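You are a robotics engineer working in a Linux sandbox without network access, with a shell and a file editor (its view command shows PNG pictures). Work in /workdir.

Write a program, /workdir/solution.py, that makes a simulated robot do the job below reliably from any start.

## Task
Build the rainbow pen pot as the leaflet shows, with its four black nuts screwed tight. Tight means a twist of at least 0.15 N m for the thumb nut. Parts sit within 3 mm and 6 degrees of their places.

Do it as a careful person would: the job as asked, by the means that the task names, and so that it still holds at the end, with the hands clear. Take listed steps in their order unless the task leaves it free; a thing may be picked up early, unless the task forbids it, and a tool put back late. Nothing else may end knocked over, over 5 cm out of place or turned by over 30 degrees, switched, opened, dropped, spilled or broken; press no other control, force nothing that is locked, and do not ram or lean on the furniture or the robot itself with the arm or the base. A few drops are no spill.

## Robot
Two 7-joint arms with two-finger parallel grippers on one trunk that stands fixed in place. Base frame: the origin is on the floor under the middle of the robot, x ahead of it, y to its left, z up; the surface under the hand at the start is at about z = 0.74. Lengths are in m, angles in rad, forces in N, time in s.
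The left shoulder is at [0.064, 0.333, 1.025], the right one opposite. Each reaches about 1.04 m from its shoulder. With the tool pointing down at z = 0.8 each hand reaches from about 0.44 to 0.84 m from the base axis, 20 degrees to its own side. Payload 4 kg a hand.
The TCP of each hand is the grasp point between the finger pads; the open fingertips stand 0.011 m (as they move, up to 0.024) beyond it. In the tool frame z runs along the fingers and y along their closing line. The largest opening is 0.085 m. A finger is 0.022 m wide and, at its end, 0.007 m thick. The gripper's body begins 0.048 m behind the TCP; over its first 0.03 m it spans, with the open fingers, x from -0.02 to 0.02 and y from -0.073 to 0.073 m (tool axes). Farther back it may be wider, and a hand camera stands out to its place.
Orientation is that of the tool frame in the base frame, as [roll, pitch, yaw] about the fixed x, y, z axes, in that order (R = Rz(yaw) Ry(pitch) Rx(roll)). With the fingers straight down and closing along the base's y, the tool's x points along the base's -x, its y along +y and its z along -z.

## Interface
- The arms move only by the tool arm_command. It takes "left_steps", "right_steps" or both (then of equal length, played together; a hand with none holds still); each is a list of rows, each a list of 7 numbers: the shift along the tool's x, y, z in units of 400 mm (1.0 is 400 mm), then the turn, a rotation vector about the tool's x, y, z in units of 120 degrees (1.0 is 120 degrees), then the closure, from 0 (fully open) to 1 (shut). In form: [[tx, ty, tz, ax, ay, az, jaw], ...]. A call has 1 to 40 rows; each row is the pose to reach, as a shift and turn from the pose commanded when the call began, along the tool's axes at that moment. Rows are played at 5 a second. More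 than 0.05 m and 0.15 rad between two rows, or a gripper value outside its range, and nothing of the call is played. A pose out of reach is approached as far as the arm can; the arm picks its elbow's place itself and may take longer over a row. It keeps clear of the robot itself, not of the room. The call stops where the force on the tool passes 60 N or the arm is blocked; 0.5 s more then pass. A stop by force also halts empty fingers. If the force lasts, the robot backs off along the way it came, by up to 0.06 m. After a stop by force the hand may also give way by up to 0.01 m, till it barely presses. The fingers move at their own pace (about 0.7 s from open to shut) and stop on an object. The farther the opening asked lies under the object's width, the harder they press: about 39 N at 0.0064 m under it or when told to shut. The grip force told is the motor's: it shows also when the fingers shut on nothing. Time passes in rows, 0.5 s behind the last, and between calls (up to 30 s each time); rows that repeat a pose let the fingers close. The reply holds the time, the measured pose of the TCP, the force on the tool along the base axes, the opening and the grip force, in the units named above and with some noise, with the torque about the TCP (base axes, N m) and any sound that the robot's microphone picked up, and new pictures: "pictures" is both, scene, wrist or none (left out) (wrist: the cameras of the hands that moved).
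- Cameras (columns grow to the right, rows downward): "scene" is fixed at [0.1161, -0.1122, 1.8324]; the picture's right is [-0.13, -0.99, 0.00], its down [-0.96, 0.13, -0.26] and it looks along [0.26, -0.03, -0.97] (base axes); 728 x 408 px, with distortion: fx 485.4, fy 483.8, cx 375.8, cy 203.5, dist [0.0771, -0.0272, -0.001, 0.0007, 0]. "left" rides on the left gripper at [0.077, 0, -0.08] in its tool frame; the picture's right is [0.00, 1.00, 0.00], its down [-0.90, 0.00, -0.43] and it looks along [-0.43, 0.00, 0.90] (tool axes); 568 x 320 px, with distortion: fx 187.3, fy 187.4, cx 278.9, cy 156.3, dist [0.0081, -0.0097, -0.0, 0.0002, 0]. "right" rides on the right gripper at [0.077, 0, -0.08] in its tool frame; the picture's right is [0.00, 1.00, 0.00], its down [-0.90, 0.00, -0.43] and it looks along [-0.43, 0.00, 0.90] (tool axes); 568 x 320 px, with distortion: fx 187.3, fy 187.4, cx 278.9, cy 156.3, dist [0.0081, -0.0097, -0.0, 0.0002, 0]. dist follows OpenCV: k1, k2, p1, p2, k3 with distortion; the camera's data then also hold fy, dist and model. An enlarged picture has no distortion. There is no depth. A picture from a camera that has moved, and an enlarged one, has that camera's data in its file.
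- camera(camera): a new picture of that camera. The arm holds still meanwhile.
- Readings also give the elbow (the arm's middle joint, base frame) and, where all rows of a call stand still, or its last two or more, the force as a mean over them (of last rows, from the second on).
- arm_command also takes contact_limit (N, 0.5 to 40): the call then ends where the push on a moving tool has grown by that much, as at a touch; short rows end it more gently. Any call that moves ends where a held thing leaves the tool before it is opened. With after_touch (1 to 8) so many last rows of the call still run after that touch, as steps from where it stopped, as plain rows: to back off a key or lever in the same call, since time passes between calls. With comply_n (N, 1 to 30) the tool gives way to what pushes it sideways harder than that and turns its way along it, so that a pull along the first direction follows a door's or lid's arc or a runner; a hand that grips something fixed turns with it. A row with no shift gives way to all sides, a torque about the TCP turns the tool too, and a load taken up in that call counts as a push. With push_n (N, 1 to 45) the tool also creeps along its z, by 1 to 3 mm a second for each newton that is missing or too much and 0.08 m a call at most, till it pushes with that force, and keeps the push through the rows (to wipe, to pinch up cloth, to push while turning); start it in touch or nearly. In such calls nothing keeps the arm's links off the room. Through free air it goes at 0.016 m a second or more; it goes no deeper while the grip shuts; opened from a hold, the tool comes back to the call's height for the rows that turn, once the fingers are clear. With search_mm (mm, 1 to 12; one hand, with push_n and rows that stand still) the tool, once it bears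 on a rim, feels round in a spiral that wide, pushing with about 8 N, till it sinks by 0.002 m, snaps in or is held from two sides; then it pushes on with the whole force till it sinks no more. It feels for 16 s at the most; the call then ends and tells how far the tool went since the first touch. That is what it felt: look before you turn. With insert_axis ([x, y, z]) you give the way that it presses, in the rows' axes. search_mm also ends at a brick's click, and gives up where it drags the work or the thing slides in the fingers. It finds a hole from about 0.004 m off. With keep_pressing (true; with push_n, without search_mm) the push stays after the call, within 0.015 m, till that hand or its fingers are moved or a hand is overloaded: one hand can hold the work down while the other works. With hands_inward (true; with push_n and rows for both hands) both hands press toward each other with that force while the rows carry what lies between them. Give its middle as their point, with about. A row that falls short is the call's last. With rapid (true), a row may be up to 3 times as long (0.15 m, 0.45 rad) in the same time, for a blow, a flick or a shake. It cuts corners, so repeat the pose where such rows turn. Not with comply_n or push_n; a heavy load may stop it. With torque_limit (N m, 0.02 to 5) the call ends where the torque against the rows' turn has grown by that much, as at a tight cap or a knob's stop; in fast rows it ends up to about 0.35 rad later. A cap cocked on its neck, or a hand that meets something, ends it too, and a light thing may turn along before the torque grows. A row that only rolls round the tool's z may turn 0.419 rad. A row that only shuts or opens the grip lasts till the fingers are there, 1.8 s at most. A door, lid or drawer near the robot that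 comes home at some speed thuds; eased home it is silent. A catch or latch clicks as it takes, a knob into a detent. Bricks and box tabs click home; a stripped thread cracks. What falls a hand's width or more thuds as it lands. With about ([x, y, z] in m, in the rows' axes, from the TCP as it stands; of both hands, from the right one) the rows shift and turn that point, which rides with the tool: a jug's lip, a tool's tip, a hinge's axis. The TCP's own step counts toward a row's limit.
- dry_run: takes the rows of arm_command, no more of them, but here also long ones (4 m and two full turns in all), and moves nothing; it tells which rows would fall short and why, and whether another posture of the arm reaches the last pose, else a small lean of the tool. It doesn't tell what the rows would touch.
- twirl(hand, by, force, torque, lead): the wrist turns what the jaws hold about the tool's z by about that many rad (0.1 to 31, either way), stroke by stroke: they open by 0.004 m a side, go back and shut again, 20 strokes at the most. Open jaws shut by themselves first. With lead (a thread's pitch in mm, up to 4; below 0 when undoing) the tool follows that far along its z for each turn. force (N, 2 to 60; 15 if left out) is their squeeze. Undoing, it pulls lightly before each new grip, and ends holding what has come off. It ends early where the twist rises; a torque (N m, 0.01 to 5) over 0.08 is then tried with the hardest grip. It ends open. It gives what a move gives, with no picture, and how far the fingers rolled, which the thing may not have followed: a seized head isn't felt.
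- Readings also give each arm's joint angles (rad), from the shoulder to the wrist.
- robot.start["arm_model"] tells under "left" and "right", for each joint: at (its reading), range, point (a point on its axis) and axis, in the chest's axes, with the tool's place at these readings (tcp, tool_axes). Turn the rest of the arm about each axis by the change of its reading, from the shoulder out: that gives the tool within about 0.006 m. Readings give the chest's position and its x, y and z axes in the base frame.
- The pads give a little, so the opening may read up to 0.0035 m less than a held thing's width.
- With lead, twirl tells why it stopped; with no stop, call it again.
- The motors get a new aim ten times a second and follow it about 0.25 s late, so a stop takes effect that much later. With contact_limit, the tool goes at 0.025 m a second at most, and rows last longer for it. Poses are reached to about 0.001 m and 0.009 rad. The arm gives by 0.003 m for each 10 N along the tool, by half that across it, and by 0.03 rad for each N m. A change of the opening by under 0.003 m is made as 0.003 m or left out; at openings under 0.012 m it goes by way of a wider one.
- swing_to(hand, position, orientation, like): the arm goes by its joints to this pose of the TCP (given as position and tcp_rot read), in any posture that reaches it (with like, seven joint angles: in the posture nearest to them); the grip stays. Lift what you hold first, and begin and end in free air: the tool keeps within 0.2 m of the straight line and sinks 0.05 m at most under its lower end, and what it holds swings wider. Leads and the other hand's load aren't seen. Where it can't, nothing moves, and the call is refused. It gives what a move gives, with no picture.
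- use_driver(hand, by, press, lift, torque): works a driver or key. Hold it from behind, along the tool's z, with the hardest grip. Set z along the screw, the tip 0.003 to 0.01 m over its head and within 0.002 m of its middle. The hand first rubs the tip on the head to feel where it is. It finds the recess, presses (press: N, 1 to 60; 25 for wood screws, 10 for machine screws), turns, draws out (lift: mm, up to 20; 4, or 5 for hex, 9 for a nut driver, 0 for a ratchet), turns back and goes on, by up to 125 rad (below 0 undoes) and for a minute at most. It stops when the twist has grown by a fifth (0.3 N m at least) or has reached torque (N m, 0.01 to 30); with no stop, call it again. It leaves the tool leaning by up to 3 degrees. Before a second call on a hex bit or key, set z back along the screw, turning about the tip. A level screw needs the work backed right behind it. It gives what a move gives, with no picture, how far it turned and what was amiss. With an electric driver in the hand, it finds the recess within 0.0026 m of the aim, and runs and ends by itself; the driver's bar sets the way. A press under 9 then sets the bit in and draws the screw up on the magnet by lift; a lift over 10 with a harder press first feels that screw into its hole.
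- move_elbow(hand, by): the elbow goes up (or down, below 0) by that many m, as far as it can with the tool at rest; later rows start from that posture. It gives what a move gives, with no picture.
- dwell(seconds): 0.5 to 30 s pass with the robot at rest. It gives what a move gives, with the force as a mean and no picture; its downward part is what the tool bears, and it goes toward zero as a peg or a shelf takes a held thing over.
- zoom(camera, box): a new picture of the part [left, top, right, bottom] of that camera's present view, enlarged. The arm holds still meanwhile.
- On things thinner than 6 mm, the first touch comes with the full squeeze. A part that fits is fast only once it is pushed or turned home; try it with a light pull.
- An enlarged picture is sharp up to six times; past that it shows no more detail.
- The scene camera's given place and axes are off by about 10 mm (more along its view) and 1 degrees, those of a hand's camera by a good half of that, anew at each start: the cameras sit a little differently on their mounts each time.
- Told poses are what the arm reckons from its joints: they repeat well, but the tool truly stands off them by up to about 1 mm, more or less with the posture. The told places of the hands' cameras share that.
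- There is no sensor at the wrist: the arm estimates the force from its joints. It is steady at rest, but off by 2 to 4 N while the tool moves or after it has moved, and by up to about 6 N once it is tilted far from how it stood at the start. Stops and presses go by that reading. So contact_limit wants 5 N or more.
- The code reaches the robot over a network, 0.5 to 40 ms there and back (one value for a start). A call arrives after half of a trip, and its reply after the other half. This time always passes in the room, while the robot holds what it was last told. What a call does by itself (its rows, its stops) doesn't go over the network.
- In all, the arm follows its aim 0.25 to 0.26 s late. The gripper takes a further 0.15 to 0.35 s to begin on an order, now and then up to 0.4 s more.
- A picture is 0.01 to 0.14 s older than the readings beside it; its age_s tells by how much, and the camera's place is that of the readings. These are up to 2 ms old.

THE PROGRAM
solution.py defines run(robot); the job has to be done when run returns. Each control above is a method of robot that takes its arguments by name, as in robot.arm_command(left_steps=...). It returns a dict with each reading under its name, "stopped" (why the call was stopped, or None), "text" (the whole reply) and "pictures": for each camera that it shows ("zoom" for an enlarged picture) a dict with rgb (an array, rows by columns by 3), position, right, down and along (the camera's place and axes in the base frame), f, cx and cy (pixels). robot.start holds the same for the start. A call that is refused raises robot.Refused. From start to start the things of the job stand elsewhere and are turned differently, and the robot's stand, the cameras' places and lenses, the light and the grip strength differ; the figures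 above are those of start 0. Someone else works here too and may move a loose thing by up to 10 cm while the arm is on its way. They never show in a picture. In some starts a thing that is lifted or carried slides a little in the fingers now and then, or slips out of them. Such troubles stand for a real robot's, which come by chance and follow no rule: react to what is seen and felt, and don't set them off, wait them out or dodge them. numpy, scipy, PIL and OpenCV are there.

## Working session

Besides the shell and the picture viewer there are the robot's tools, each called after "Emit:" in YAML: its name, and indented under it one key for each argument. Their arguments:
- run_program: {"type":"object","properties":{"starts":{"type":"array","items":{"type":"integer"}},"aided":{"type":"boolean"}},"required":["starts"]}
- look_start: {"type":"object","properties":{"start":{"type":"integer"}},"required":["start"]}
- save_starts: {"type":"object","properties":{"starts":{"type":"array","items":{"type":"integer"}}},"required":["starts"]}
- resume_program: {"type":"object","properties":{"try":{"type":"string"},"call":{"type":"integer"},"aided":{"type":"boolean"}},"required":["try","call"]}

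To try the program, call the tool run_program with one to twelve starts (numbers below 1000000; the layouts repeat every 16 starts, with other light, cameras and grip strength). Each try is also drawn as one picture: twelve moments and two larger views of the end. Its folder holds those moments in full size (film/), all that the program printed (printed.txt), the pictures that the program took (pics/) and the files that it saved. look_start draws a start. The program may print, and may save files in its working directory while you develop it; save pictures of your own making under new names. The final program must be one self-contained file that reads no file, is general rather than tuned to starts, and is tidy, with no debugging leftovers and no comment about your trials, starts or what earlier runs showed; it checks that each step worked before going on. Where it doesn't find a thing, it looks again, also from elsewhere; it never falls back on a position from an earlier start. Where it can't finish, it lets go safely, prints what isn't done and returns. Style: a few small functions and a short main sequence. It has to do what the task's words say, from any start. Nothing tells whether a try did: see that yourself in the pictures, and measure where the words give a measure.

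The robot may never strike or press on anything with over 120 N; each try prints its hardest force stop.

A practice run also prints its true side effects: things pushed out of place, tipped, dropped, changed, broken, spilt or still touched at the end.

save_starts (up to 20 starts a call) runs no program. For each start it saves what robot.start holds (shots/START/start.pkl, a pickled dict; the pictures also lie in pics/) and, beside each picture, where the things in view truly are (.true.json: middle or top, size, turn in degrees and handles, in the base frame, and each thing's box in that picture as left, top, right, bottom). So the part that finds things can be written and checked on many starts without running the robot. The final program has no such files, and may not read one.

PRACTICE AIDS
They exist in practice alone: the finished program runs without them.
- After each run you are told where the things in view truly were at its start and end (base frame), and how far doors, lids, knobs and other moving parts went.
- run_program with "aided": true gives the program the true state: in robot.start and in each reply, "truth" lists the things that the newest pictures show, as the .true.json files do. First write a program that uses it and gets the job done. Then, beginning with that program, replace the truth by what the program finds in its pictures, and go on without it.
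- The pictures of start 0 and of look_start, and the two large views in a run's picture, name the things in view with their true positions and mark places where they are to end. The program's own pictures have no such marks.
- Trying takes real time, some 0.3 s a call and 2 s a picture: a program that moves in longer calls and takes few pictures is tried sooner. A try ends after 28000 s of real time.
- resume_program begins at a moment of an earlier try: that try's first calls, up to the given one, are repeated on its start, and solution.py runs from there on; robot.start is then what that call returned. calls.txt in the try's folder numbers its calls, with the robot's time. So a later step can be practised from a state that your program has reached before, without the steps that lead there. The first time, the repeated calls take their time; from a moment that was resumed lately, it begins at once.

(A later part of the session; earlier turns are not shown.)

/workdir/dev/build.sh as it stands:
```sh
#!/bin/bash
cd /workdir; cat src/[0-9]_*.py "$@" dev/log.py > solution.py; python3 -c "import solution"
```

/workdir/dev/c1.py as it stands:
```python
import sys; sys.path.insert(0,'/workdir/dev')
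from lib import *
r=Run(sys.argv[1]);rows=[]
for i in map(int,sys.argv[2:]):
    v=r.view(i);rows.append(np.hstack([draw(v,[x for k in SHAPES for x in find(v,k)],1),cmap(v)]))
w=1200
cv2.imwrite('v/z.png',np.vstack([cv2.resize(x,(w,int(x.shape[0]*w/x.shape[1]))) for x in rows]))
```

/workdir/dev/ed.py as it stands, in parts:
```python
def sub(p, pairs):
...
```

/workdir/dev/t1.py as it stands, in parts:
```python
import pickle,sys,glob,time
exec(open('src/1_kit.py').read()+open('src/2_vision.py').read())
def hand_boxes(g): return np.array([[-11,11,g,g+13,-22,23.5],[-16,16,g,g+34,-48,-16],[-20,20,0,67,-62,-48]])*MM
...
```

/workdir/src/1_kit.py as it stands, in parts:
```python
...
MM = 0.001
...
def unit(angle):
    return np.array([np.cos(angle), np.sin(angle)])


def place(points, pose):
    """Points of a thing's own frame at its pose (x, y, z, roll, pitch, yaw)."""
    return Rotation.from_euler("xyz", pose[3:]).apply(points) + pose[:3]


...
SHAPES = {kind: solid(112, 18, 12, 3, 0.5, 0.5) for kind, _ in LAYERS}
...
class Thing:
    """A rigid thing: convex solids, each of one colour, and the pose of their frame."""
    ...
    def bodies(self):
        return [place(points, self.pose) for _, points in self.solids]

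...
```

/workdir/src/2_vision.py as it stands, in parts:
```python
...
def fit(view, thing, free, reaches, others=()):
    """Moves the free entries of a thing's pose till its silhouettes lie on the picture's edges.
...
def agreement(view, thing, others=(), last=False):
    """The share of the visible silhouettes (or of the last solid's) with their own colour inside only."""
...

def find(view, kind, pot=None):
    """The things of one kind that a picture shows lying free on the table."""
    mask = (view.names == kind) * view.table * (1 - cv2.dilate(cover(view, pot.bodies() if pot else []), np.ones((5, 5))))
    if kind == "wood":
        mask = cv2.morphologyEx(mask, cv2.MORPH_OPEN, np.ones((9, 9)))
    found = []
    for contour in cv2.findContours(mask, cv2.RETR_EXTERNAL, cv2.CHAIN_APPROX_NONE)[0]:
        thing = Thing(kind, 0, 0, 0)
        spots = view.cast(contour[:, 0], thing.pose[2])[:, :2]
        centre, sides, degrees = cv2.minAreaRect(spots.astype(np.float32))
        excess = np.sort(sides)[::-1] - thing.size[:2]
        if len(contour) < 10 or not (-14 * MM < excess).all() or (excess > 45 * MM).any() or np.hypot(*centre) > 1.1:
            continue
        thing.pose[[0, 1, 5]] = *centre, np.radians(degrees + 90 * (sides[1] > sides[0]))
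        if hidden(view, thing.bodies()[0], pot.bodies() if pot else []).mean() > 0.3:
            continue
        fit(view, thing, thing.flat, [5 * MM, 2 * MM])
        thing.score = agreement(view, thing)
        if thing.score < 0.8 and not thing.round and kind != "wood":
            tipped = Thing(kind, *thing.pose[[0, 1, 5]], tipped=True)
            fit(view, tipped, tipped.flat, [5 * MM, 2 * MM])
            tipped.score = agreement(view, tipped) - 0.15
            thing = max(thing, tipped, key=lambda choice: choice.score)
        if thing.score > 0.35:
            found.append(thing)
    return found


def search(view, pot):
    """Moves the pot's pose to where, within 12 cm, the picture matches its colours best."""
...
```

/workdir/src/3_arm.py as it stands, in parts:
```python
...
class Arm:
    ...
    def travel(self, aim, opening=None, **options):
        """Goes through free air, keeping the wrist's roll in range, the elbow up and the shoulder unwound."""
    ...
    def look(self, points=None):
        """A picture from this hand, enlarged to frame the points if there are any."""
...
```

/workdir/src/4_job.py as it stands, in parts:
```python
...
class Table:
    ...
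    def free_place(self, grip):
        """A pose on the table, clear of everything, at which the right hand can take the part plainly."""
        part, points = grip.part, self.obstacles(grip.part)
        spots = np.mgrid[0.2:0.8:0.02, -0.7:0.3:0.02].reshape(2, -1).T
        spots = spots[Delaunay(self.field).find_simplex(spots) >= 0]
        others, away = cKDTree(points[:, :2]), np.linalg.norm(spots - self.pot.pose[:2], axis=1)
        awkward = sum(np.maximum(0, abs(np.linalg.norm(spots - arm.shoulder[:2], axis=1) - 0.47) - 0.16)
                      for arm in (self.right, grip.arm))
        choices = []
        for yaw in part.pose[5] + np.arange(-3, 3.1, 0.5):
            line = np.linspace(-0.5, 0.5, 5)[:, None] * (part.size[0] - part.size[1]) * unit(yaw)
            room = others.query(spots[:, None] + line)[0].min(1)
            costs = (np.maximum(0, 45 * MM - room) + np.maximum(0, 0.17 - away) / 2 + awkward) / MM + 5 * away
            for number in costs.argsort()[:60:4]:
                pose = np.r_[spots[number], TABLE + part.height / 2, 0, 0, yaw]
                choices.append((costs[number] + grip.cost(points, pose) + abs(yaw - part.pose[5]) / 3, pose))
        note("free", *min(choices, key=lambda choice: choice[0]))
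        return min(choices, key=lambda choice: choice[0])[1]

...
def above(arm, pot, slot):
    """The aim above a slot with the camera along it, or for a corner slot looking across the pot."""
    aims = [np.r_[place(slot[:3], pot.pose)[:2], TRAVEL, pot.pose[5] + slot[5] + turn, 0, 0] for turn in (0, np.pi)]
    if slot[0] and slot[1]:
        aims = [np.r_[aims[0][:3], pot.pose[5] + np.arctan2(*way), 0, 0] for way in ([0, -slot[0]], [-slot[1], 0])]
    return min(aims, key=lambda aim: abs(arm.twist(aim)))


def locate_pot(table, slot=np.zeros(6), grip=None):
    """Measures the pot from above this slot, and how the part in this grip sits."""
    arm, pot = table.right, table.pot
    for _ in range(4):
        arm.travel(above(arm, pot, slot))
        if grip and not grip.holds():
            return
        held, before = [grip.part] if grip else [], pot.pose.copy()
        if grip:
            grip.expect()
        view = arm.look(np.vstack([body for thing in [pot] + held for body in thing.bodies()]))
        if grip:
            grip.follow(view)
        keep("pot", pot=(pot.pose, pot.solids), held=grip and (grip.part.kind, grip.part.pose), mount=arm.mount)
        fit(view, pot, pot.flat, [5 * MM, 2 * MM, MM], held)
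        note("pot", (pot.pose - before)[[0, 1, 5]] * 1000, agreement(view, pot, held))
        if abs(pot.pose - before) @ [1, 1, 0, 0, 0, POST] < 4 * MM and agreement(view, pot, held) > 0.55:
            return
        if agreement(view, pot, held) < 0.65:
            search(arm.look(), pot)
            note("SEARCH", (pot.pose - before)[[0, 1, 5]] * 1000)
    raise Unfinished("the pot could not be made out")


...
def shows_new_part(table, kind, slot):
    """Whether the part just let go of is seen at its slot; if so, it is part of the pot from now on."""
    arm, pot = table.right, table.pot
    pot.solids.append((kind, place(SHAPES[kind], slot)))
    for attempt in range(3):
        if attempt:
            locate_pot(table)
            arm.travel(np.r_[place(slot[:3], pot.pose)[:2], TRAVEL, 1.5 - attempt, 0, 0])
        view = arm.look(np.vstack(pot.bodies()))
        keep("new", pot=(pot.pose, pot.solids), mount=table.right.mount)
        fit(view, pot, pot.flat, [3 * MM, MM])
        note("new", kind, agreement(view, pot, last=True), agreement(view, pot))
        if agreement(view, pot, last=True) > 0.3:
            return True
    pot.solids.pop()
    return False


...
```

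View /workdir/v/z.png

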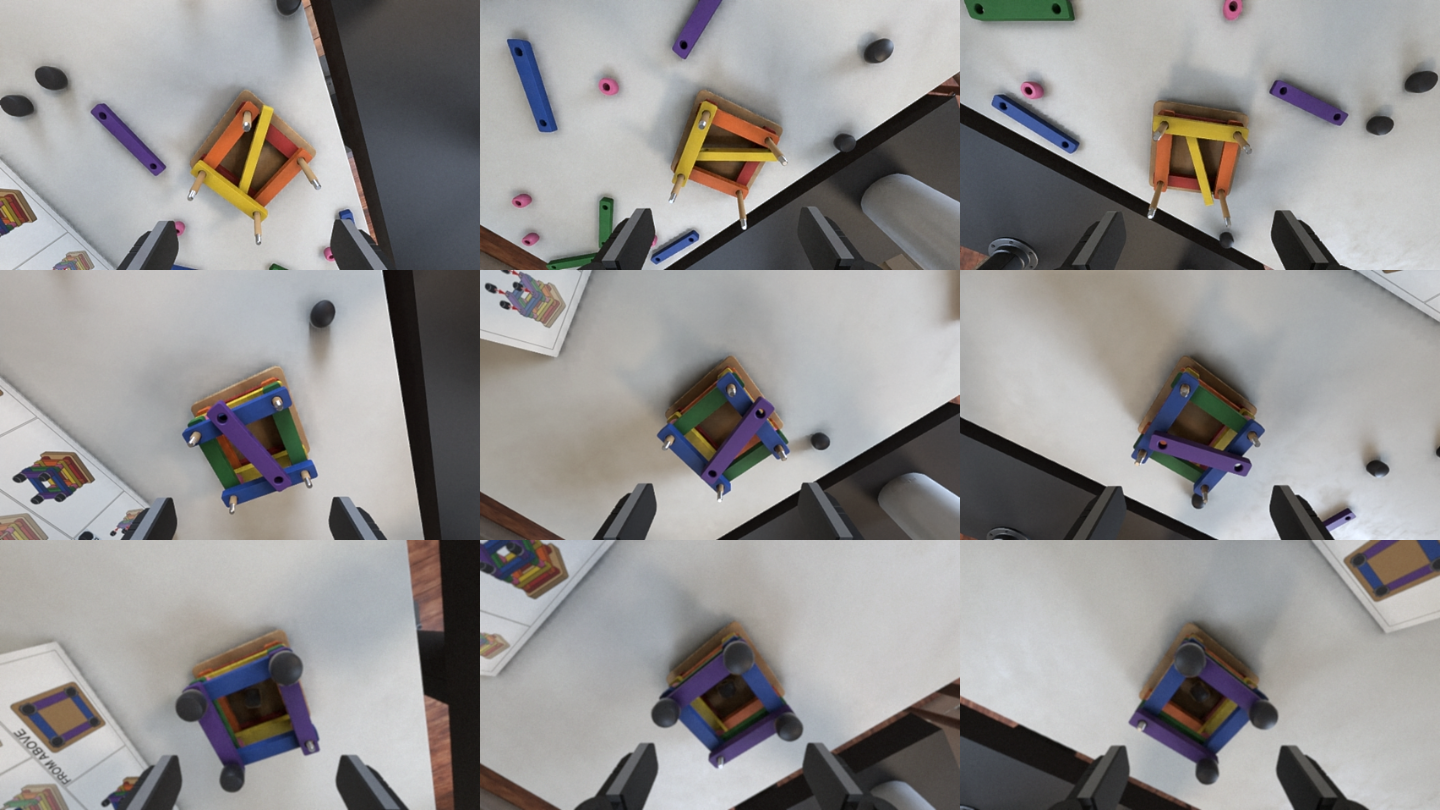

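```bash
cd /workdir && cp -r src src_v4 && cat dev/ed.py && python3 - <<'E'
import sys; sys.path.insert(0,'dev')
from ed import sub
sub('src/2_vision.py',[
('''        fit(view, thing, thing.flat, [5 * MM, 2 * MM])
        thing.score = agreement(view, thing)
        if thing.score < 0.8 and not thing.round and kind != "wood":
            tipped = Thing(kind, *thing.pose[[0, 1, 5]], tipped=True)
            fit(view, tipped, tipped.flat, [5 * MM, 2 * MM])
            tipped.score = agreement(view, tipped) - 0.15
            thing = max(thing, tipped, key=lambda choice: choice.score)
        if thing.score > 0.35:
''','''        choices = [thing] + [Thing(kind, *centre + shift * excess[0] * unit(thing.pose[5]), thing.pose[5], tipped=not shift)
                             for shift in (-0.4, 0.4, 0) if not thing.round and kind != "wood"]
        thing = best_fit(view, choices)
        if thing.score > 0.35:
'''),
('''def find(view, kind, pot=None):''','''def best_fit(view, choices):
    """Fits these guesses at a thing till one is plainly right; gives the best."""
    for number, choice in enumerate(choices):
        fit(view, choice, choice.flat, [5 * MM, 2 * MM])
        choice.score = agreement(view, choice) - 0.15 * choice.tipped
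        if choice.score > 0.88:
            break
    return max(choices[:number + 1], key=lambda choice: choice.score)


def find(view, kind, pot=None):'''),
])
sub('src/4_job.py',[
('''        spots = spots[Delaunay(self.field).find_simplex(spots) >= 0]
''','''        field = Delaunay(self.field)
        spots = spots[field.find_simplex(spots) >= 0]
'''),
('''            room = others.query(spots[:, None] + line)[0].min(1)
''','''            room = (others.query(spots[:, None] + line)[0] * (field.find_simplex(spots[:, None] + line) >= 0)).min(1)
'''),
('''    arm, pot = table.right, table.pot
    for _ in range(4):
        arm.travel(above(arm, pot, slot))
''','''    arm, pot, enough = table.right, table.pot, 0.55
    for _ in range(4):
        arm.travel(above(arm, pot, slot))
'''),
('''agreement(view, pot, held) > 0.55:''','''agreement(view, pot, held) > enough:'''),
('''            search(arm.look(), pot)
''','''            search(arm.look(), pot)
            enough = 0.4
'''),
('''    pot.solids.append((kind, place(SHAPES[kind], slot)))
    for attempt in range(3):
''','''    for attempt in range(3):
'''),
('''        view = arm.look(np.vstack(pot.bodies()))
''','''        pot.solids.append((kind, place(SHAPES[kind], slot)))
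        view = arm.look(np.vstack(pot.bodies()))
'''),
('''            return True
    pot.solids.pop()
''','''            return True
        pot.solids.pop()
'''),
])
E
python3 dev/c1.py 024_start117 62 64 66; cat dev/sv3.py | head -40; time python3 dev/sv3.py 024
```

```text
def sub(p, pairs):
    s=open(p).read()
    for a,b in pairs:
        if isinstance(a,tuple):
            i=s.index(a[0]); j=s.index(a[1],i); s=s[:i]+b+s[j:]
        else:
            assert s.count(a)==1,(p,a,s.count(a)); s=s.replace(a,b)
    open(p,'w').write(s)
import sys; sys.path.insert(0,'/workdir/dev')
from lib import *
from multiprocessing import Pool
def one(d):
    r=Run(d[5:]);out=[];last=-1
    old=[l.split()[3:5] for l in open(d+'/notes.txt') if 'SURVEY' in l]
    for n,(t,i,k) in enumerate([x for x in r.kept if x[0]=='survey']):
        idx=[j for j in r.shots() if last<j<=i and 'sweep' in r.log[j][3]];last=i
        if n and len(sys.argv)<3: break
        pk=[k for t,j,k in r.kept if t in('pot','new') and j<i];pot=None
        if pk: pot=Thing('wood',0,0,0);pot.pose=pk[-1]['pot'][0].copy();pot.solids=pk[-1]['pot'][1]
        g=sightings([r.view(j) for j in idx],8*MM,pot);th=distinct(g)
        s=''.join(sorted(t.kind[:2] for t in th if t.kind!='wood'))
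        weak=sorted((len(x),x[0][1].kind) for x in g if any(t is y for _,t in x for y in th))[:3]
        out.append('%s #%d %d %s wood%d weak%s'%(d[5:],n,len(s)//2,'same' if s==old[n][0] else s+' was '+old[n][0],sum(t.kind=='wood' for t in th),weak))
    return out
if __name__=='__main__':
    for o in Pool(2).imap(one,sorted(glob.glob(f'runs/{sys.argv[1]}*'))): print('\n'.join(o))
024_start112 #0 19 same wood1 weak[(3, 'yellow'), (4, 'blue'), (4, 'yellow')]
024_start113 #0 20 same wood1 weak[(2, 'purple'), (3, 'purple'), (3, 'wood')]
024_start114 #0 20 same wood1 weak[(2, 'red'), (3, 'wood'), (3, 'yellow')]
024_start115 #0 20 same wood1 weak[(2, 'red'), (4, 'blue'), (4, 'nut')]
024_start116 #0 20 same wood1 weak[(2, 'purple'), (3, 'nut'), (3, 'nut')]
024_start117 #0 20 same wood1 weak[(3, 'bead'), (3, 'wood'), (4, 'blue')]
024_start118 #0 20 same wood1 weak[(4, 'blue'), (4, 'nut'), (4, 'purple')]
024_start120 #0 20 same wood1 weak[(2, 'red'), (4, 'purple'), (4, 'red')]
024_start121 #0 20 same wood1 weak[(4, 'green'), (4, 'yellow'), (6, 'blue')]
024_start122 #0 20 same wood1 weak[(3, 'blue'), (3, 'purple'), (3, 'wood')]
024_start123 #0 20 same wood1 weak[(3, 'blue'), (3, 'blue'), (4, 'green')]
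024_start124 #0 20 same wood1 weak[(2, 'green'), (3, 'red'), (3, 'yellow')]
real	0m45.513s
user	1m28.191s
sys	0m0.797s
```

View /workdir/v/z.png

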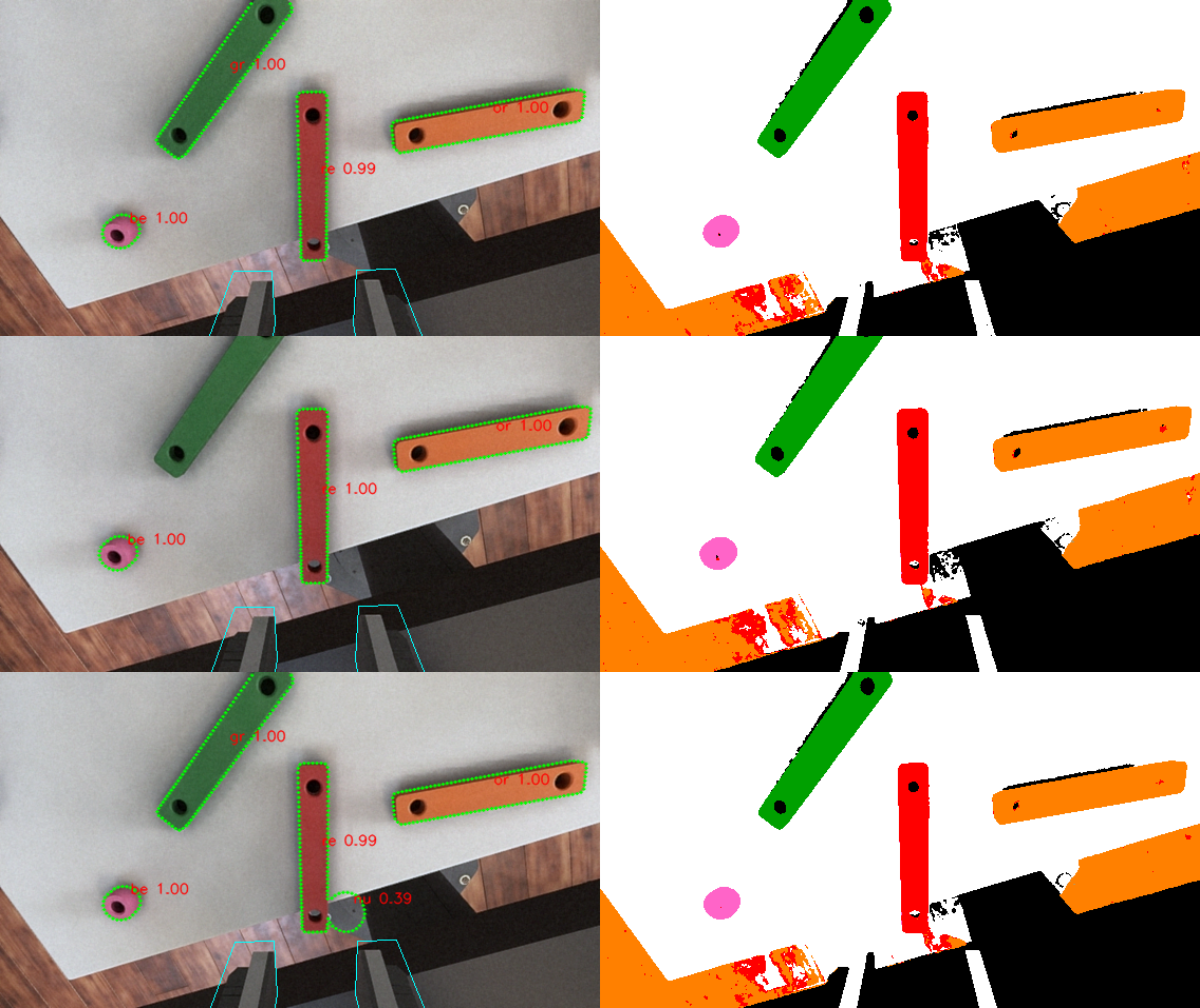

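```bash
cd /workdir && dev/build.sh
```

```text
(no output)
```

Emit:
run_program:
  starts: [125,126,127,128,129,130,131,132,133,134,135,136]
  aided: true

```text
start 125: the program ran to its end; ended at 1041 s after 562 calls; force stops 0; side effects: none; picture: runs/025_start125/film.png
truly, at the start (base frame, m): pot base middle [0.518, -0.227, 0.798], turned -91.0 degrees; drilled stick middle [0.459, -0.579, 0.746], turned -88.0 degrees; drilled stick middle [0.392, -0.114, 0.746], turned -25.0 degrees; drilled stick middle [0.64, -0.513, 0.746], turned -161.0 degrees; drilled stick middle [0.427, -0.366, 0.746], turned 0.0 degrees; drilled stick middle [0.532, -0.427, 0.746], turned 78.0 degrees; drilled stick middle [0.682, -0.264, 0.746], turned -85.0 degrees; barrel bead middle [0.405, 0.001, 0.748], turned 97.0 degrees; barrel bead middle [0.526, 0.083, 0.748], turned -66.0 degrees; barrel bead middle [0.669, -0.142, 0.748], turned -58.0 degrees; barrel bead middle [0.427, 0.045, 0.748], turned 67.0 degrees; drilled stick middle [0.512, -0.085, 0.746], turned -121.0 degrees; drilled stick middle [0.614, 0.173, 0.746], turned -1.0 degrees; drilled stick middle [0.433, 0.142, 0.746], turned -6.0 degrees; drilled stick middle [0.623, -0.049, 0.746], turned 164.0 degrees; drilled stick middle [0.507, -0.672, 0.746], turned 103.0 degrees
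truly, at the end (base frame, m): pot base middle [0.517, -0.229, 0.798], turned -93.0 degrees; drilled stick middle [0.515, -0.272, 0.764], turned -3.0 degrees; drilled stick middle [0.52, -0.187, 0.764], turned 177.0 degrees; drilled stick middle [0.56, -0.231, 0.776], turned -93.0 degrees; drilled stick middle [0.475, -0.227, 0.776], turned 87.0 degrees; drilled stick middle [0.515, -0.272, 0.788], turned -3.0 degrees; drilled stick middle [0.519, -0.187, 0.788], turned 177.0 degrees; barrel bead middle [0.472, -0.27, 0.802], turned 51.0 degrees; barrel bead middle [0.562, -0.189, 0.802], turned 157.0 degrees; barrel bead middle [0.557, -0.274, 0.802], turned -2.0 degrees; barrel bead middle [0.476, -0.184, 0.802], turned 20.0 degrees; drilled stick middle [0.474, -0.227, 0.815], turned -93.0 degrees; drilled stick middle [0.56, -0.231, 0.815], turned 87.0 degrees; drilled stick middle [0.515, -0.272, 0.827], turned -3.0 degrees; drilled stick middle [0.519, -0.187, 0.827], turned 177.0 degrees; drilled stick middle [0.474, -0.227, 0.839], turned -93.0 degrees
Not done: no nut part could be found and taken
wall 1656 cpu 74

start 126: the program ran to its end; ended at 2323 s after 724 calls; force stops 0; side effects: none; picture: runs/025_start126/film.png
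truly, at the start (base frame, m): pot base middle [0.53, -0.13, 0.798], turned -144.0 degrees; drilled stick middle [0.327, -0.237, 0.746], turned -100.0 degrees; drilled stick middle [0.663, -0.128, 0.746], turned 95.0 degrees; drilled stick middle [0.642, -0.346, 0.746], turned 148.0 degrees; drilled stick middle [0.354, 0.244, 0.746], turned -26.0 degrees; drilled stick middle [0.387, -0.349, 0.746], turned -19.0 degrees; drilled stick middle [0.495, -0.438, 0.746], turned -73.0 degrees; barrel bead middle [0.472, 0.19, 0.748], turned -89.0 degrees; barrel bead middle [0.552, 0.241, 0.748], turned 51.0 degrees; barrel bead middle [0.671, 0.244, 0.748], turned 166.0 degrees; barrel bead middle [0.368, 0.056, 0.748], turned 69.0 degrees; drilled stick middle [0.65, 0.035, 0.746], turned 124.0 degrees; drilled stick middle [0.522, 0.09, 0.746], turned -145.0 degrees; drilled stick middle [0.753, 0.173, 0.746], turned -57.0 degrees; drilled stick middle [0.421, 0.078, 0.746], turned -83.0 degrees; drilled stick middle [0.628, -0.452, 0.746], turned 10.0 degrees
truly, at the end (base frame, m): pot base middle [0.467, -0.111, 0.798], turned -33.0 degrees; drilled stick middle [0.443, -0.146, 0.764], turned -33.0 degrees; drilled stick middle [0.49, -0.075, 0.764], turned 147.0 degrees; drilled stick middle [0.502, -0.135, 0.776], turned -123.0 degrees; drilled stick middle [0.431, -0.086, 0.776], turned 56.0 degrees; drilled stick middle [0.491, -0.074, 0.788], turned 147.0 degrees; drilled stick middle [0.443, -0.146, 0.788], turned 148.0 degrees; barrel bead middle [0.407, -0.122, 0.802], turned -78.0 degrees; barrel bead middle [0.526, -0.098, 0.802], turned -165.0 degrees; barrel bead middle [0.455, -0.051, 0.802], turned -3.0 degrees; barrel bead middle [0.478, -0.17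, 0.802], turned -171.0 degrees; drilled stick middle [0.503, -0.133, 0.816], turned 57.0 degrees; drilled stick middle [0.431, -0.086, 0.816], turned -123.0 degrees; drilled stick middle [0.49, -0.075, 0.828], turned -33.0 degrees; drilled stick middle [0.443, -0.146, 0.828], turned -33.0 degrees; drilled stick middle [0.503, -0.133, 0.84], turned 57.0 degrees
Not done: 2 of the nuts could not be tightened
wall 12389 cpu 83

start 127: the program ran to its end; ended at 1743 s after 609 calls; force stops 0; side effects: none; picture: runs/025_start127/film.png
truly, at the start (base frame, m): pot base middle [0.418, -0.104, 0.798], turned -167.0 degrees; drilled stick middle [0.485, -0.519, 0.746], turned 178.0 degrees; drilled stick middle [0.568, 0.158, 0.746], turned 84.0 degrees; drilled stick middle [0.49, -0.311, 0.746], turned -4.0 degrees; drilled stick middle [0.335, 0.23, 0.746], turned -106.0 degrees; drilled stick middle [0.73, -0.467, 0.746], turned 87.0 degrees; drilled stick middle [0.349, -0.409, 0.746], turned 106.0 degrees; barrel bead middle [0.397, 0.284, 0.748], turned -123.0 degrees; barrel bead middle [0.5, 0.047, 0.748], turned -141.0 degrees; barrel bead middle [0.688, 0.05, 0.748], turned -30.0 degrees; barrel bead middle [0.529, -0.089, 0.748], turned 27.0 degrees; drilled stick middle [0.471, 0.231, 0.746], turned 171.0 degrees; drilled stick middle [0.591, -0.013, 0.746], turned -167.0 degrees; drilled stick middle [0.621, -0.108, 0.746], turned -113.0 degrees; drilled stick middle [0.431, 0.114, 0.746], turned 21.0 degrees; drilled stick middle [0.46, -0.37, 0.746], turned -10.0 degrees
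truly, at the end (base frame, m): pot base middle [0.409, -0.091, 0.798], turned 4.0 degrees; drilled stick middle [0.406, -0.048, 0.764], turned 4.0 degrees; drilled stick middle [0.412, -0.133, 0.764], turned -176.0 degrees; drilled stick middle [0.366, -0.093, 0.776], turned -86.0 degrees; drilled stick middle [0.452, -0.088, 0.776], turned 94.0 degrees; drilled stick middle [0.406, -0.048, 0.788], turned 4.0 degrees; drilled stick middle [0.411, -0.133, 0.788], turned 4.0 degrees; barrel bead middle [0.454, -0.13, 0.802], turned 19.0 degrees; barrel bead middle [0.369, -0.136, 0.802], turned -77.0 degrees; barrel bead middle [0.449, -0.045, 0.802], turned 112.0 degrees; barrel bead middle [0.363, -0.051, 0.802], turned -92.0 degrees; drilled stick middle [0.451, -0.087, 0.816], turned 94.0 degrees; drilled stick middle [0.366, -0.094, 0.816], turned 94.0 degrees; drilled stick middle [0.406, -0.048, 0.828], turned 4.0 degrees; drilled stick middle [0.411, -0.133, 0.828], turned -176.0 degrees; drilled stick middle [0.451, -0.087, 0.84], turned -86.0 degrees
The pot is built and its four nuts are tight.
wall 6357 cpu 89

start 128: the program ran to its end; ended at 999 s after 515 calls; force stops 0; side effects: none; picture: runs/025_start128/film.png
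truly, at the start (base frame, m): pot base middle [0.315, -0.173, 0.798], turned -155.0 degrees; drilled stick middle [0.395, -0.476, 0.746], turned -123.0 degrees; drilled stick middle [0.5, 0.085, 0.746], turned 175.0 degrees; drilled stick middle [0.532, -0.19, 0.746], turned -86.0 degrees; drilled stick middle [0.339, -0.032, 0.746], turned -5.0 degrees; drilled stick middle [0.279, -0.554, 0.746], turned -25.0 degrees; drilled stick middle [0.308, -0.306, 0.746], turned -16.0 degrees; barrel bead middle [0.467, 0.147, 0.748], turned -4.0 degrees; barrel bead middle [0.479, -0.113, 0.748], turned 99.0 degrees; barrel bead middle [0.415, 0.219, 0.748], turned -101.0 degrees; barrel bead middle [0.266, 0.05, 0.748], turned -165.0 degrees; drilled stick middle [0.328, 0.212, 0.746], turned 62.0 degrees; drilled stick middle [0.344, 0.085, 0.746], turned 124.0 degrees; drilled stick middle [0.541, -0.034, 0.746], turned -43.0 degrees; drilled stick middle [0.223, 0.032, 0.746], turned -94.0 degrees; drilled stick middle [0.456, -0.263, 0.746], turned -79.0 degrees
truly, at the end (base frame, m): pot base middle [0.322, -0.169, 0.798], turned -157.0 degrees; drilled stick middle [0.283, -0.186, 0.764], turned -67.0 degrees; drilled stick middle [0.361, -0.152, 0.764], turned -67.0 degrees; drilled stick middle [0.339, -0.208, 0.776], turned -157.0 degrees; drilled stick middle [0.306, -0.13, 0.776], turned 23.0 degrees; drilled stick middle [0.283, -0.186, 0.788], turned 113.0 degrees; drilled stick middle [0.362, -0.153, 0.788], turned 113.0 degrees; barrel bead middle [0.378, -0.192, 0.802], turned -169.0 degrees; barrel bead middle [0.267, -0.147, 0.802], turned -142.0 degrees; barrel bead middle [0.3, -0.225, 0.802], turned -142.0 degrees; drilled stick middle [0.339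, -0.209, 0.815], turned 22.0 degrees; drilled stick middle [0.306, -0.13, 0.815], turned 23.0 degrees; drilled stick middle [0.283, -0.186, 0.827], turned 113.0 degrees; drilled stick middle [0.362, -0.152, 0.827], turned -67.0 degrees; drilled stick middle [0.306, -0.13, 0.839], turned 23.0 degrees; drilled stick middle [0.339, -0.208, 0.839], turned 23.0 degrees
Not done: no nut part could be found and taken
wall 1611 cpu 76

start 129: the program ran to its end; ended at 2299 s after 712 calls; force stops 0; side effects: none; picture: runs/025_start129/film.png
truly, at the start (base frame, m): pot base middle [0.54, -0.242, 0.798], turned -7.0 degrees; drilled stick middle [0.319, -0.285, 0.746], turned -110.0 degrees; drilled stick middle [0.689, -0.122, 0.746], turned -99.0 degrees; drilled stick middle [0.521, -0.542, 0.746], turned 96.0 degrees; drilled stick middle [0.727, 0.062, 0.746], turned -13.0 degrees; drilled stick middle [0.408, -0.332, 0.746], turned -84.0 degrees; drilled stick middle [0.38, -0.52, 0.746], turned -179.0 degrees; barrel bead middle [0.398, -0.066, 0.748], turned 66.0 degrees; barrel bead middle [0.641, -0.109, 0.748], turned -41.0 degrees; barrel bead middle [0.616, -0.061, 0.748], turned -17.0 degrees; barrel bead middle [0.362, 0.024, 0.748], turned 105.0 degrees; drilled stick middle [0.394, -0.173, 0.746], turned -74.0 degrees; drilled stick middle [0.526, 0.146, 0.746], turned 165.0 degrees; drilled stick middle [0.507, -0.112, 0.746], turned -34.0 degrees; drilled stick middle [0.522, 0.013, 0.746], turned 12.0 degrees; drilled stick middle [0.566, -0.38, 0.746], turned 0.0 degrees
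truly, at the end (base frame, m): pot base middle [0.413, -0.22, 0.798], turned -141.0 degrees; drilled stick middle [0.386, -0.187, 0.764], turned 39.0 degrees; drilled stick middle [0.439, -0.253, 0.764], turned 39.0 degrees; drilled stick middle [0.379, -0.246, 0.776], turned 129.0 degrees; drilled stick middle [0.446, -0.193, 0.776], turned -50.0 degrees; drilled stick middle [0.439, -0.254, 0.788], turned -141.0 degrees; drilled stick middle [0.386, -0.187, 0.788], turned 40.0 degrees; barrel bead middle [0.419, -0.16, 0.802], turned -103.0 degrees; barrel bead middle [0.406, -0.28, 0.802], turned 112.0 degrees; barrel bead middle [0.353, -0.214, 0.802], turned -93.0 degrees; barrel bead middle [0.473, -0.227, 0.802], turned -85.0 degrees; drilled stick middle [0.38, -0.248, 0.816], turned 129.0 degrees; drilled stick middle [0.446, -0.193, 0.816], turned 129.0 degrees; drilled stick middle [0.386, -0.187, 0.828], turned -142.0 degrees; drilled stick middle [0.439, -0.254, 0.828], turned -141.0 degrees; drilled stick middle [0.446, -0.192, 0.84], turned -51.0 degrees
Not done: 3 of the nuts could not be tightened
wall 10947 cpu 83

start 130: the program ran to its end; ended at 2110 s after 712 calls; force stops 0; side effects: none; picture: runs/025_start130/film.png
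truly, at the start (base frame, m): pot base middle [0.359, -0.22, 0.798], turned -118.0 degrees; drilled stick middle [0.29, -0.526, 0.746], turned 85.0 degrees; drilled stick middle [0.717, 0.066, 0.746], turned -151.0 degrees; drilled stick middle [0.522, -0.332, 0.746], turned -120.0 degrees; drilled stick middle [0.631, 0.137, 0.746], turned 175.0 degrees; drilled stick middle [0.629, -0.572, 0.746], turned 169.0 degrees; drilled stick middle [0.361, -0.404, 0.746], turned 4.0 degrees; barrel bead middle [0.349, -0.057, 0.748], turned 125.0 degrees; barrel bead middle [0.304, 0.128, 0.748], turned -117.0 degrees; barrel bead middle [0.291, -0.044, 0.748], turned 68.0 degrees; barrel bead middle [0.489, -0.132, 0.748], turned 157.0 degrees; drilled stick middle [0.652, -0.015, 0.746], turned -11.0 degrees; drilled stick middle [0.443, 0.063, 0.746], turned -53.0 degrees; drilled stick middle [0.581, -0.091, 0.746], turned -143.0 degrees; drilled stick middle [0.461, -0.044, 0.746], turned 26.0 degrees; drilled stick middle [0.488, -0.465, 0.746], turned 150.0 degrees
truly, at the end (base frame, m): pot base middle [0.286, -0.185, 0.798], turned -19.0 degrees; drilled stick middle [0.327, -0.199, 0.764], turned -110.0 degrees; drilled stick middle [0.246, -0.171, 0.764], turned -109.0 degrees; drilled stick middle [0.3, -0.145, 0.776], turned -19.0 degrees; drilled stick middle [0.272, -0.226, 0.776], turned -18.0 degrees; drilled stick middle [0.246, -0.171, 0.788], turned -109.0 degrees; drilled stick middle [0.327, -0.199, 0.788], turned 71.0 degrees; barrel bead middle [0.313, -0.24, 0.802], turned -95.0 degrees; barrel bead middle [0.232, -0.212, 0.802], turned -115.0 degrees; barrel bead middle [0.34, -0.159, 0.802], turned -179.0 degrees; barrel bead middle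 [0.259, -0.131, 0.802], turned 23.0 degrees; drilled stick middle [0.299, -0.145, 0.816], turned 161.0 degrees; drilled stick middle [0.272, -0.226, 0.816], turned -19.0 degrees; drilled stick middle [0.327, -0.199, 0.828], turned -109.0 degrees; drilled stick middle [0.245, -0.171, 0.828], turned 71.0 degrees; drilled stick middle [0.299, -0.144, 0.84], turned -19.0 degrees
Not done: 2 of the nuts could not be tightened
wall 9433 cpu 91

start 131: the program ran to its end; ended at 1772 s after 576 calls; force stops 0; side effects: none; picture: runs/025_start131/film.png
truly, at the start (base frame, m): pot base middle [0.388, -0.176, 0.798], turned 89.0 degrees; drilled stick middle [0.294, -0.643, 0.746], turned -3.0 degrees; drilled stick middle [0.423, 0.076, 0.746], turned -110.0 degrees; drilled stick middle [0.505, -0.402, 0.746], turned 21.0 degrees; drilled stick middle [0.293, -0.054, 0.746], turned -1.0 degrees; drilled stick middle [0.354, -0.351, 0.746], turned 43.0 degrees; drilled stick middle [0.361, -0.439, 0.746], turned -174.0 degrees; barrel bead middle [0.338, 0.141, 0.748], turned 174.0 degrees; barrel bead middle [0.285, 0.141, 0.748], turned 17.0 degrees; barrel bead middle [0.243, 0.039, 0.748], turned 160.0 degrees; barrel bead middle [0.356, 0.199, 0.748], turned 7.0 degrees; drilled stick middle [0.544, -0.145, 0.746], turned -86.0 degrees; drilled stick middle [0.618, 0.079, 0.746], turned 19.0 degrees; drilled stick middle [0.333, 0.034, 0.746], turned 63.0 degrees; drilled stick middle [0.255, -0.132, 0.746], turned 51.0 degrees; drilled stick middle [0.344, -0.512, 0.746], turned 168.0 degrees
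truly, at the end (base frame, m): pot base middle [0.351, -0.131, 0.798], turned 35.0 degrees; drilled stick middle [0.316, -0.155, 0.764], turned -55.0 degrees; drilled stick middle [0.386, -0.107, 0.764], turned 125.0 degrees; drilled stick middle [0.376, -0.166, 0.776], turned 34.0 degrees; drilled stick middle [0.327, -0.096, 0.776], turned 34.0 degrees; drilled stick middle [0.386, -0.107, 0.788], turned -55.0 degrees; drilled stick middle [0.316, -0.156, 0.788], turned 125.0 degrees; barrel bead middle [0.341, -0.191, 0.802], turned 139.0 degrees; barrel bead middle [0.292, -0.121, 0.802], turned -66.0 degrees; barrel bead middle [0.362, -0.072, 0.802], turned 38.0 degrees; barrel bead middle [0.411, -0.143, 0.802], turned 154.0 degrees; drilled stick middle [0.375, -0.167, 0.816], turned -145.0 degrees; drilled stick middle [0.327, -0.096, 0.816], turned 35.0 degrees; drilled stick middle [0.387, -0.107, 0.828], turned -56.0 degrees; drilled stick middle [0.315, -0.156, 0.828], turned -56.0 degrees; drilled stick middle [0.326, -0.096, 0.84], turned -145.0 degrees
The pot is built and its four nuts are tight.
wall 7831 cpu 76

start 132: the program ran to its end; ended at 2176 s after 643 calls; force stops 0; side effects: none; picture: runs/025_start132/film.png
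truly, at the start (base frame, m): pot base middle [0.455, -0.23, 0.798], turned -90.0 degrees; drilled stick middle [0.447, -0.583, 0.746], turned -4.0 degrees; drilled stick middle [0.6, 0.032, 0.746], turned 81.0 degrees; drilled stick middle [0.579, -0.357, 0.746], turned 54.0 degrees; drilled stick middle [0.443, 0.039, 0.746], turned -2.0 degrees; drilled stick middle [0.313, -0.382, 0.746], turned -48.0 degrees; drilled stick middle [0.455, -0.398, 0.746], turned 164.0 degrees; barrel bead middle [0.469, 0.157, 0.748], turned 25.0 degrees; barrel bead middle [0.35, -0.149, 0.748], turned 49.0 degrees; barrel bead middle [0.599, 0.125, 0.748], turned 141.0 degrees; barrel bead middle [0.321, 0.097, 0.748], turned 176.0 degrees; drilled stick middle [0.454, -0.114, 0.746], turned -8.0 degrees; drilled stick middle [0.264, -0.024, 0.746], turned -83.0 degrees; drilled stick middle [0.579, -0.101, 0.746], turned -64.0 degrees; drilled stick middle [0.433, -0.035, 0.746], turned -16.0 degrees; drilled stick middle [0.593, -0.54, 0.746], turned 0.0 degrees
truly, at the end (base frame, m): pot base middle [0.364, -0.215, 0.798], turned -4.0 degrees; drilled stick middle [0.407, -0.218, 0.764], turned 86.0 degrees; drilled stick middle [0.322, -0.211, 0.764], turned 86.0 degrees; drilled stick middle [0.368, -0.173, 0.776], turned 176.0 degrees; drilled stick middle [0.361, -0.258, 0.776], turned 176.0 degrees; drilled stick middle [0.408, -0.218, 0.788], turned 86.0 degrees; drilled stick middle [0.322, -0.211, 0.788], turned -94.0 degrees; barrel bead middle [0.325, -0.169, 0.802], turned -20.0 degrees; barrel bead middle [0.404, -0.261, 0.802], turned 136.0 degrees; barrel bead middle [0.411, -0.176, 0.802], turned -82.0 degrees; barrel bead middle [0.319, -0.254,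 0.802], turned -149.0 degrees; drilled stick middle [0.362, -0.259, 0.816], turned 176.0 degrees; drilled stick middle [0.368, -0.173, 0.816], turned -4.0 degrees; drilled stick middle [0.407, -0.219, 0.828], turned 86.0 degrees; drilled stick middle [0.322, -0.212, 0.828], turned 86.0 degrees; drilled stick middle [0.361, -0.258, 0.84], turned 176.0 degrees
Not done: 1 of the nuts could not be tightened
wall 9783 cpu 88

start 133: the program ran to its end; ended at 2729 s after 736 calls; force stops 0; side effects: none; picture: runs/025_start133/film.png
truly, at the start (base frame, m): pot base middle [0.351, -0.155, 0.798], turned -177.0 degrees; drilled stick middle [0.445, -0.382, 0.746], turned 17.0 degrees; drilled stick middle [0.547, 0.239, 0.746], turned -112.0 degrees; drilled stick middle [0.456, -0.229, 0.746], turned -93.0 degrees; drilled stick middle [0.285, -0.012, 0.746], turned 82.0 degrees; drilled stick middle [0.419, -0.318, 0.746], turned 7.0 degrees; drilled stick middle [0.565, -0.311, 0.746], turned -177.0 degrees; barrel bead middle [0.29, 0.238, 0.748], turned 135.0 degrees; barrel bead middle [0.557, -0.032, 0.748], turned -169.0 degrees; barrel bead middle [0.466, 0.133, 0.748], turned 103.0 degrees; barrel bead middle [0.577, 0.033, 0.748], turned -17.0 degrees; drilled stick middle [0.488, 0.047, 0.746], turned 4.0 degrees; drilled stick middle [0.358, 0.132, 0.746], turned -60.0 degrees; drilled stick middle [0.499, -0.061, 0.746], turned -95.0 degrees; drilled stick middle [0.429, 0.275, 0.746], turned 162.0 degrees; drilled stick middle [0.695, -0.478, 0.746], turned -36.0 degrees
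truly, at the end (base frame, m): pot base middle [0.273, -0.128, 0.797], turned -82.0 degrees; drilled stick middle [0.316, -0.123, 0.764], turned 99.0 degrees; drilled stick middle [0.231, -0.135, 0.762], turned -82.0 degrees; drilled stick middle [0.268, -0.086, 0.775], turned 8.0 degrees; drilled stick middle [0.279, -0.171, 0.775], turned -171.0 degrees; drilled stick middle [0.23, -0.134, 0.786], turned 100.0 degrees; drilled stick middle [0.316, -0.121, 0.788], turned -82.0 degrees; barrel bead middle [0.236, -0.176, 0.8], turned 167.0 degrees; barrel bead middle [0.309, -0.08, 0.802], turned -5.0 degrees; barrel bead middle [0.224, -0.092, 0.799], turned 59.0 degrees; barrel bead middle [0.322, -0.164, 0.802], turned 86.0 degrees; drilled stick middle [0.266, -0.086, 0.815], turned -172.0 degrees; drilled stick middle [0.279, -0.171, 0.815], turned 9.0 degrees; drilled stick middle [0.23, -0.135, 0.826], turned -81.0 degrees; drilled stick middle [0.314, -0.122, 0.828], turned -81.0 degrees; drilled stick middle [0.278, -0.171, 0.839], turned -172.0 degrees
Not done: 2 of the nuts could not be tightened
wall 13480 cpu 91

start 134: the program ran to its end; ended at 1789 s after 601 calls; force stops 0; side effects: none; picture: runs/025_start134/film.png
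truly, at the start (base frame, m): pot base middle [0.365, -0.12, 0.798], turned 140.0 degrees; drilled stick middle [0.335, -0.443, 0.746], turned -92.0 degrees; drilled stick middle [0.553, 0.071, 0.746], turned 6.0 degrees; drilled stick middle [0.544, -0.195, 0.746], turned 21.0 degrees; drilled stick middle [0.352, -0.002, 0.746], turned 2.0 degrees; drilled stick middle [0.478, -0.597, 0.746], turned 54.0 degrees; drilled stick middle [0.343, -0.317, 0.746], turned 1.0 degrees; barrel bead middle [0.499, 0.139, 0.748], turned 80.0 degrees; barrel bead middle [0.433, 0.139, 0.748], turned 138.0 degrees; barrel bead middle [0.495, 0.006, 0.748], turned 47.0 degrees; barrel bead middle [0.541, -0.011, 0.748], turned -152.0 degrees; drilled stick middle [0.564, -0.074, 0.746], turned 153.0 degrees; drilled stick middle [0.389, 0.2, 0.746], turned 173.0 degrees; drilled stick middle [0.61, 0.199, 0.746], turned -121.0 degrees; drilled stick middle [0.34, 0.076, 0.746], turned 176.0 degrees; drilled stick middle [0.388, -0.494, 0.746], turned -93.0 degrees
truly, at the end (base frame, m): pot base middle [0.36, -0.116, 0.798], turned -47.0 degrees; drilled stick middle [0.391, -0.087, 0.764], turned 133.0 degrees; drilled stick middle [0.329, -0.145, 0.764], turned 133.0 degrees; drilled stick middle [0.331, -0.085, 0.776], turned -137.0 degrees; drilled stick middle [0.389, -0.147, 0.776], turned -137.0 degrees; drilled stick middle [0.329, -0.145, 0.788], turned 133.0 degrees; drilled stick middle [0.391, -0.087, 0.788], turned 133.0 degrees; barrel bead middle [0.358, -0.176, 0.802], turned 167.0 degrees; barrel bead middle [0.3, -0.114, 0.802], turned 24.0 degrees; barrel bead middle [0.362, -0.056, 0.802], turned -63.0 degrees; barrel bead middle [0.421, -0.118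, 0.802], turned -3.0 degrees; drilled stick middle [0.331, -0.085, 0.816], turned 42.0 degrees; drilled stick middle [0.389, -0.147, 0.816], turned 43.0 degrees; drilled stick middle [0.392, -0.087, 0.828], turned -48.0 degrees; drilled stick middle [0.329, -0.145, 0.828], turned -47.0 degrees; drilled stick middle [0.331, -0.085, 0.84], turned -137.0 degrees
The pot is built and its four nuts are tight.
wall 6017 cpu 89

start 135: the program ran to its end; ended at 1654 s after 555 calls; force stops 0; side effects: none; picture: runs/025_start135/film.png
truly, at the start (base frame, m): pot base middle [0.619, -0.26, 0.798], turned -90.0 degrees; drilled stick middle [0.468, -0.49, 0.746], turned 111.0 degrees; drilled stick middle [0.761, 0.166, 0.746], turned -162.0 degrees; drilled stick middle [0.607, -0.392, 0.746], turned 166.0 degrees; drilled stick middle [0.442, -0.218, 0.746], turned -93.0 degrees; drilled stick middle [0.592, -0.6, 0.746], turned -15.0 degrees; drilled stick middle [0.454, -0.371, 0.746], turned -3.0 degrees; barrel bead middle [0.477, 0.07, 0.748], turned -23.0 degrees; barrel bead middle [0.716, -0.173, 0.748], turned -35.0 degrees; barrel bead middle [0.658, -0.09, 0.748], turned -75.0 degrees; barrel bead middle [0.568, 0.052, 0.748], turned 138.0 degrees; drilled stick middle [0.715, -0.014, 0.746], turned -49.0 degrees; drilled stick middle [0.401, 0.061, 0.746], turned 112.0 degrees; drilled stick middle [0.555, -0.133, 0.746], turned 16.0 degrees; drilled stick middle [0.557, -0.006, 0.746], turned 11.0 degrees; drilled stick middle [0.715, -0.421, 0.746], turned 74.0 degrees
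truly, at the end (base frame, m): pot base middle [0.617, -0.262, 0.798], turned 81.0 degrees; drilled stick middle [0.624, -0.22, 0.764], turned -9.0 degrees; drilled stick middle [0.611, -0.305, 0.764], turned -9.0 degrees; drilled stick middle [0.659, -0.269, 0.776], turned 81.0 degrees; drilled stick middle [0.575, -0.255, 0.776], turned 81.0 degrees; drilled stick middle [0.624, -0.22, 0.788], turned 171.0 degrees; drilled stick middle [0.61, -0.305, 0.788], turned 171.0 degrees; barrel bead middle [0.652, -0.311, 0.802], turned 102.0 degrees; barrel bead middle [0.582, -0.213, 0.802], turned 157.0 degrees; barrel bead middle [0.568, -0.297, 0.802], turned -24.0 degrees; barrel bead middle [0.666, -0.227, 0.802], turned -135.0 degrees; drilled stick middle [0.575, -0.255, 0.816], turned -100.0 degrees; drilled stick middle [0.659, -0.269, 0.816], turned -99.0 degrees; drilled stick middle [0.624, -0.22, 0.828], turned 171.0 degrees; drilled stick middle [0.61, -0.304, 0.828], turned 171.0 degrees; drilled stick middle [0.659, -0.269, 0.84], turned -99.0 degrees
The pot is built and its four nuts are tight.
wall 6196 cpu 72

start 136: the program ran to its end; ended at 1576 s after 503 calls; force stops 0; side effects: none; picture: runs/025_start136/film.png
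truly, at the start (base frame, m): pot base middle [0.487, -0.163, 0.798], turned -16.0 degrees; drilled stick middle [0.355, -0.601, 0.746], turned 170.0 degrees; drilled stick middle [0.648, 0.179, 0.746], turned -71.0 degrees; drilled stick middle [0.308, -0.209, 0.746], turned 23.0 degrees; drilled stick middle [0.405, -0.05, 0.746], turned 1.0 degrees; drilled stick middle [0.321, -0.4, 0.746], turned -100.0 degrees; drilled stick middle [0.438, -0.324, 0.746], turned -98.0 degrees; barrel bead middle [0.563, -0.008, 0.748], turned -10.0 degrees; barrel bead middle [0.459, 0.011, 0.748], turned 131.0 degrees; barrel bead middle [0.373, 0.172, 0.748], turned 130.0 degrees; barrel bead middle [0.304, -0.08, 0.748], turned -64.0 degrees; drilled stick middle [0.422, 0.083, 0.746], turned 32.0 degrees; drilled stick middle [0.299, 0.105, 0.746], turned -148.0 degrees; drilled stick middle [0.481, 0.197, 0.746], turned -108.0 degrees; drilled stick middle [0.321, -0.126, 0.746], turned -4.0 degrees; drilled stick middle [0.466, -0.552, 0.746], turned 120.0 degrees
truly, at the end (base frame, m): pot base middle [0.483, -0.167, 0.798], turned 162.0 degrees; drilled stick middle [0.495, -0.126, 0.764], turned -18.0 degrees; drilled stick middle [0.47, -0.208, 0.764], turned -17.0 degrees; drilled stick middle [0.524, -0.179, 0.776], turned -107.0 degrees; drilled stick middle [0.442, -0.154, 0.776], turned -108.0 degrees; drilled stick middle [0.495, -0.126, 0.788], turned 163.0 degrees; drilled stick middle [0.471, -0.208, 0.788], turned -17.0 degrees; barrel bead middle [0.455, -0.113, 0.802], turned -160.0 degrees; barrel bead middle [0.511, -0.22, 0.802], turned -111.0 degrees; barrel bead middle [0.429, -0.195, 0.802], turned 134.0 degrees; barrel bead middle [0.537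, -0.139, 0.802], turned 7.0 degrees; drilled stick middle [0.524, -0.18, 0.816], turned -107.0 degrees; drilled stick middle [0.442, -0.154, 0.816], turned 73.0 degrees; drilled stick middle [0.47, -0.208, 0.828], turned -18.0 degrees; drilled stick middle [0.496, -0.126, 0.828], turned 162.0 degrees; drilled stick middle [0.525, -0.18, 0.84], turned 72.0 degrees
The pot is built and its four nuts are tight.
wall 5906 cpu 67
```

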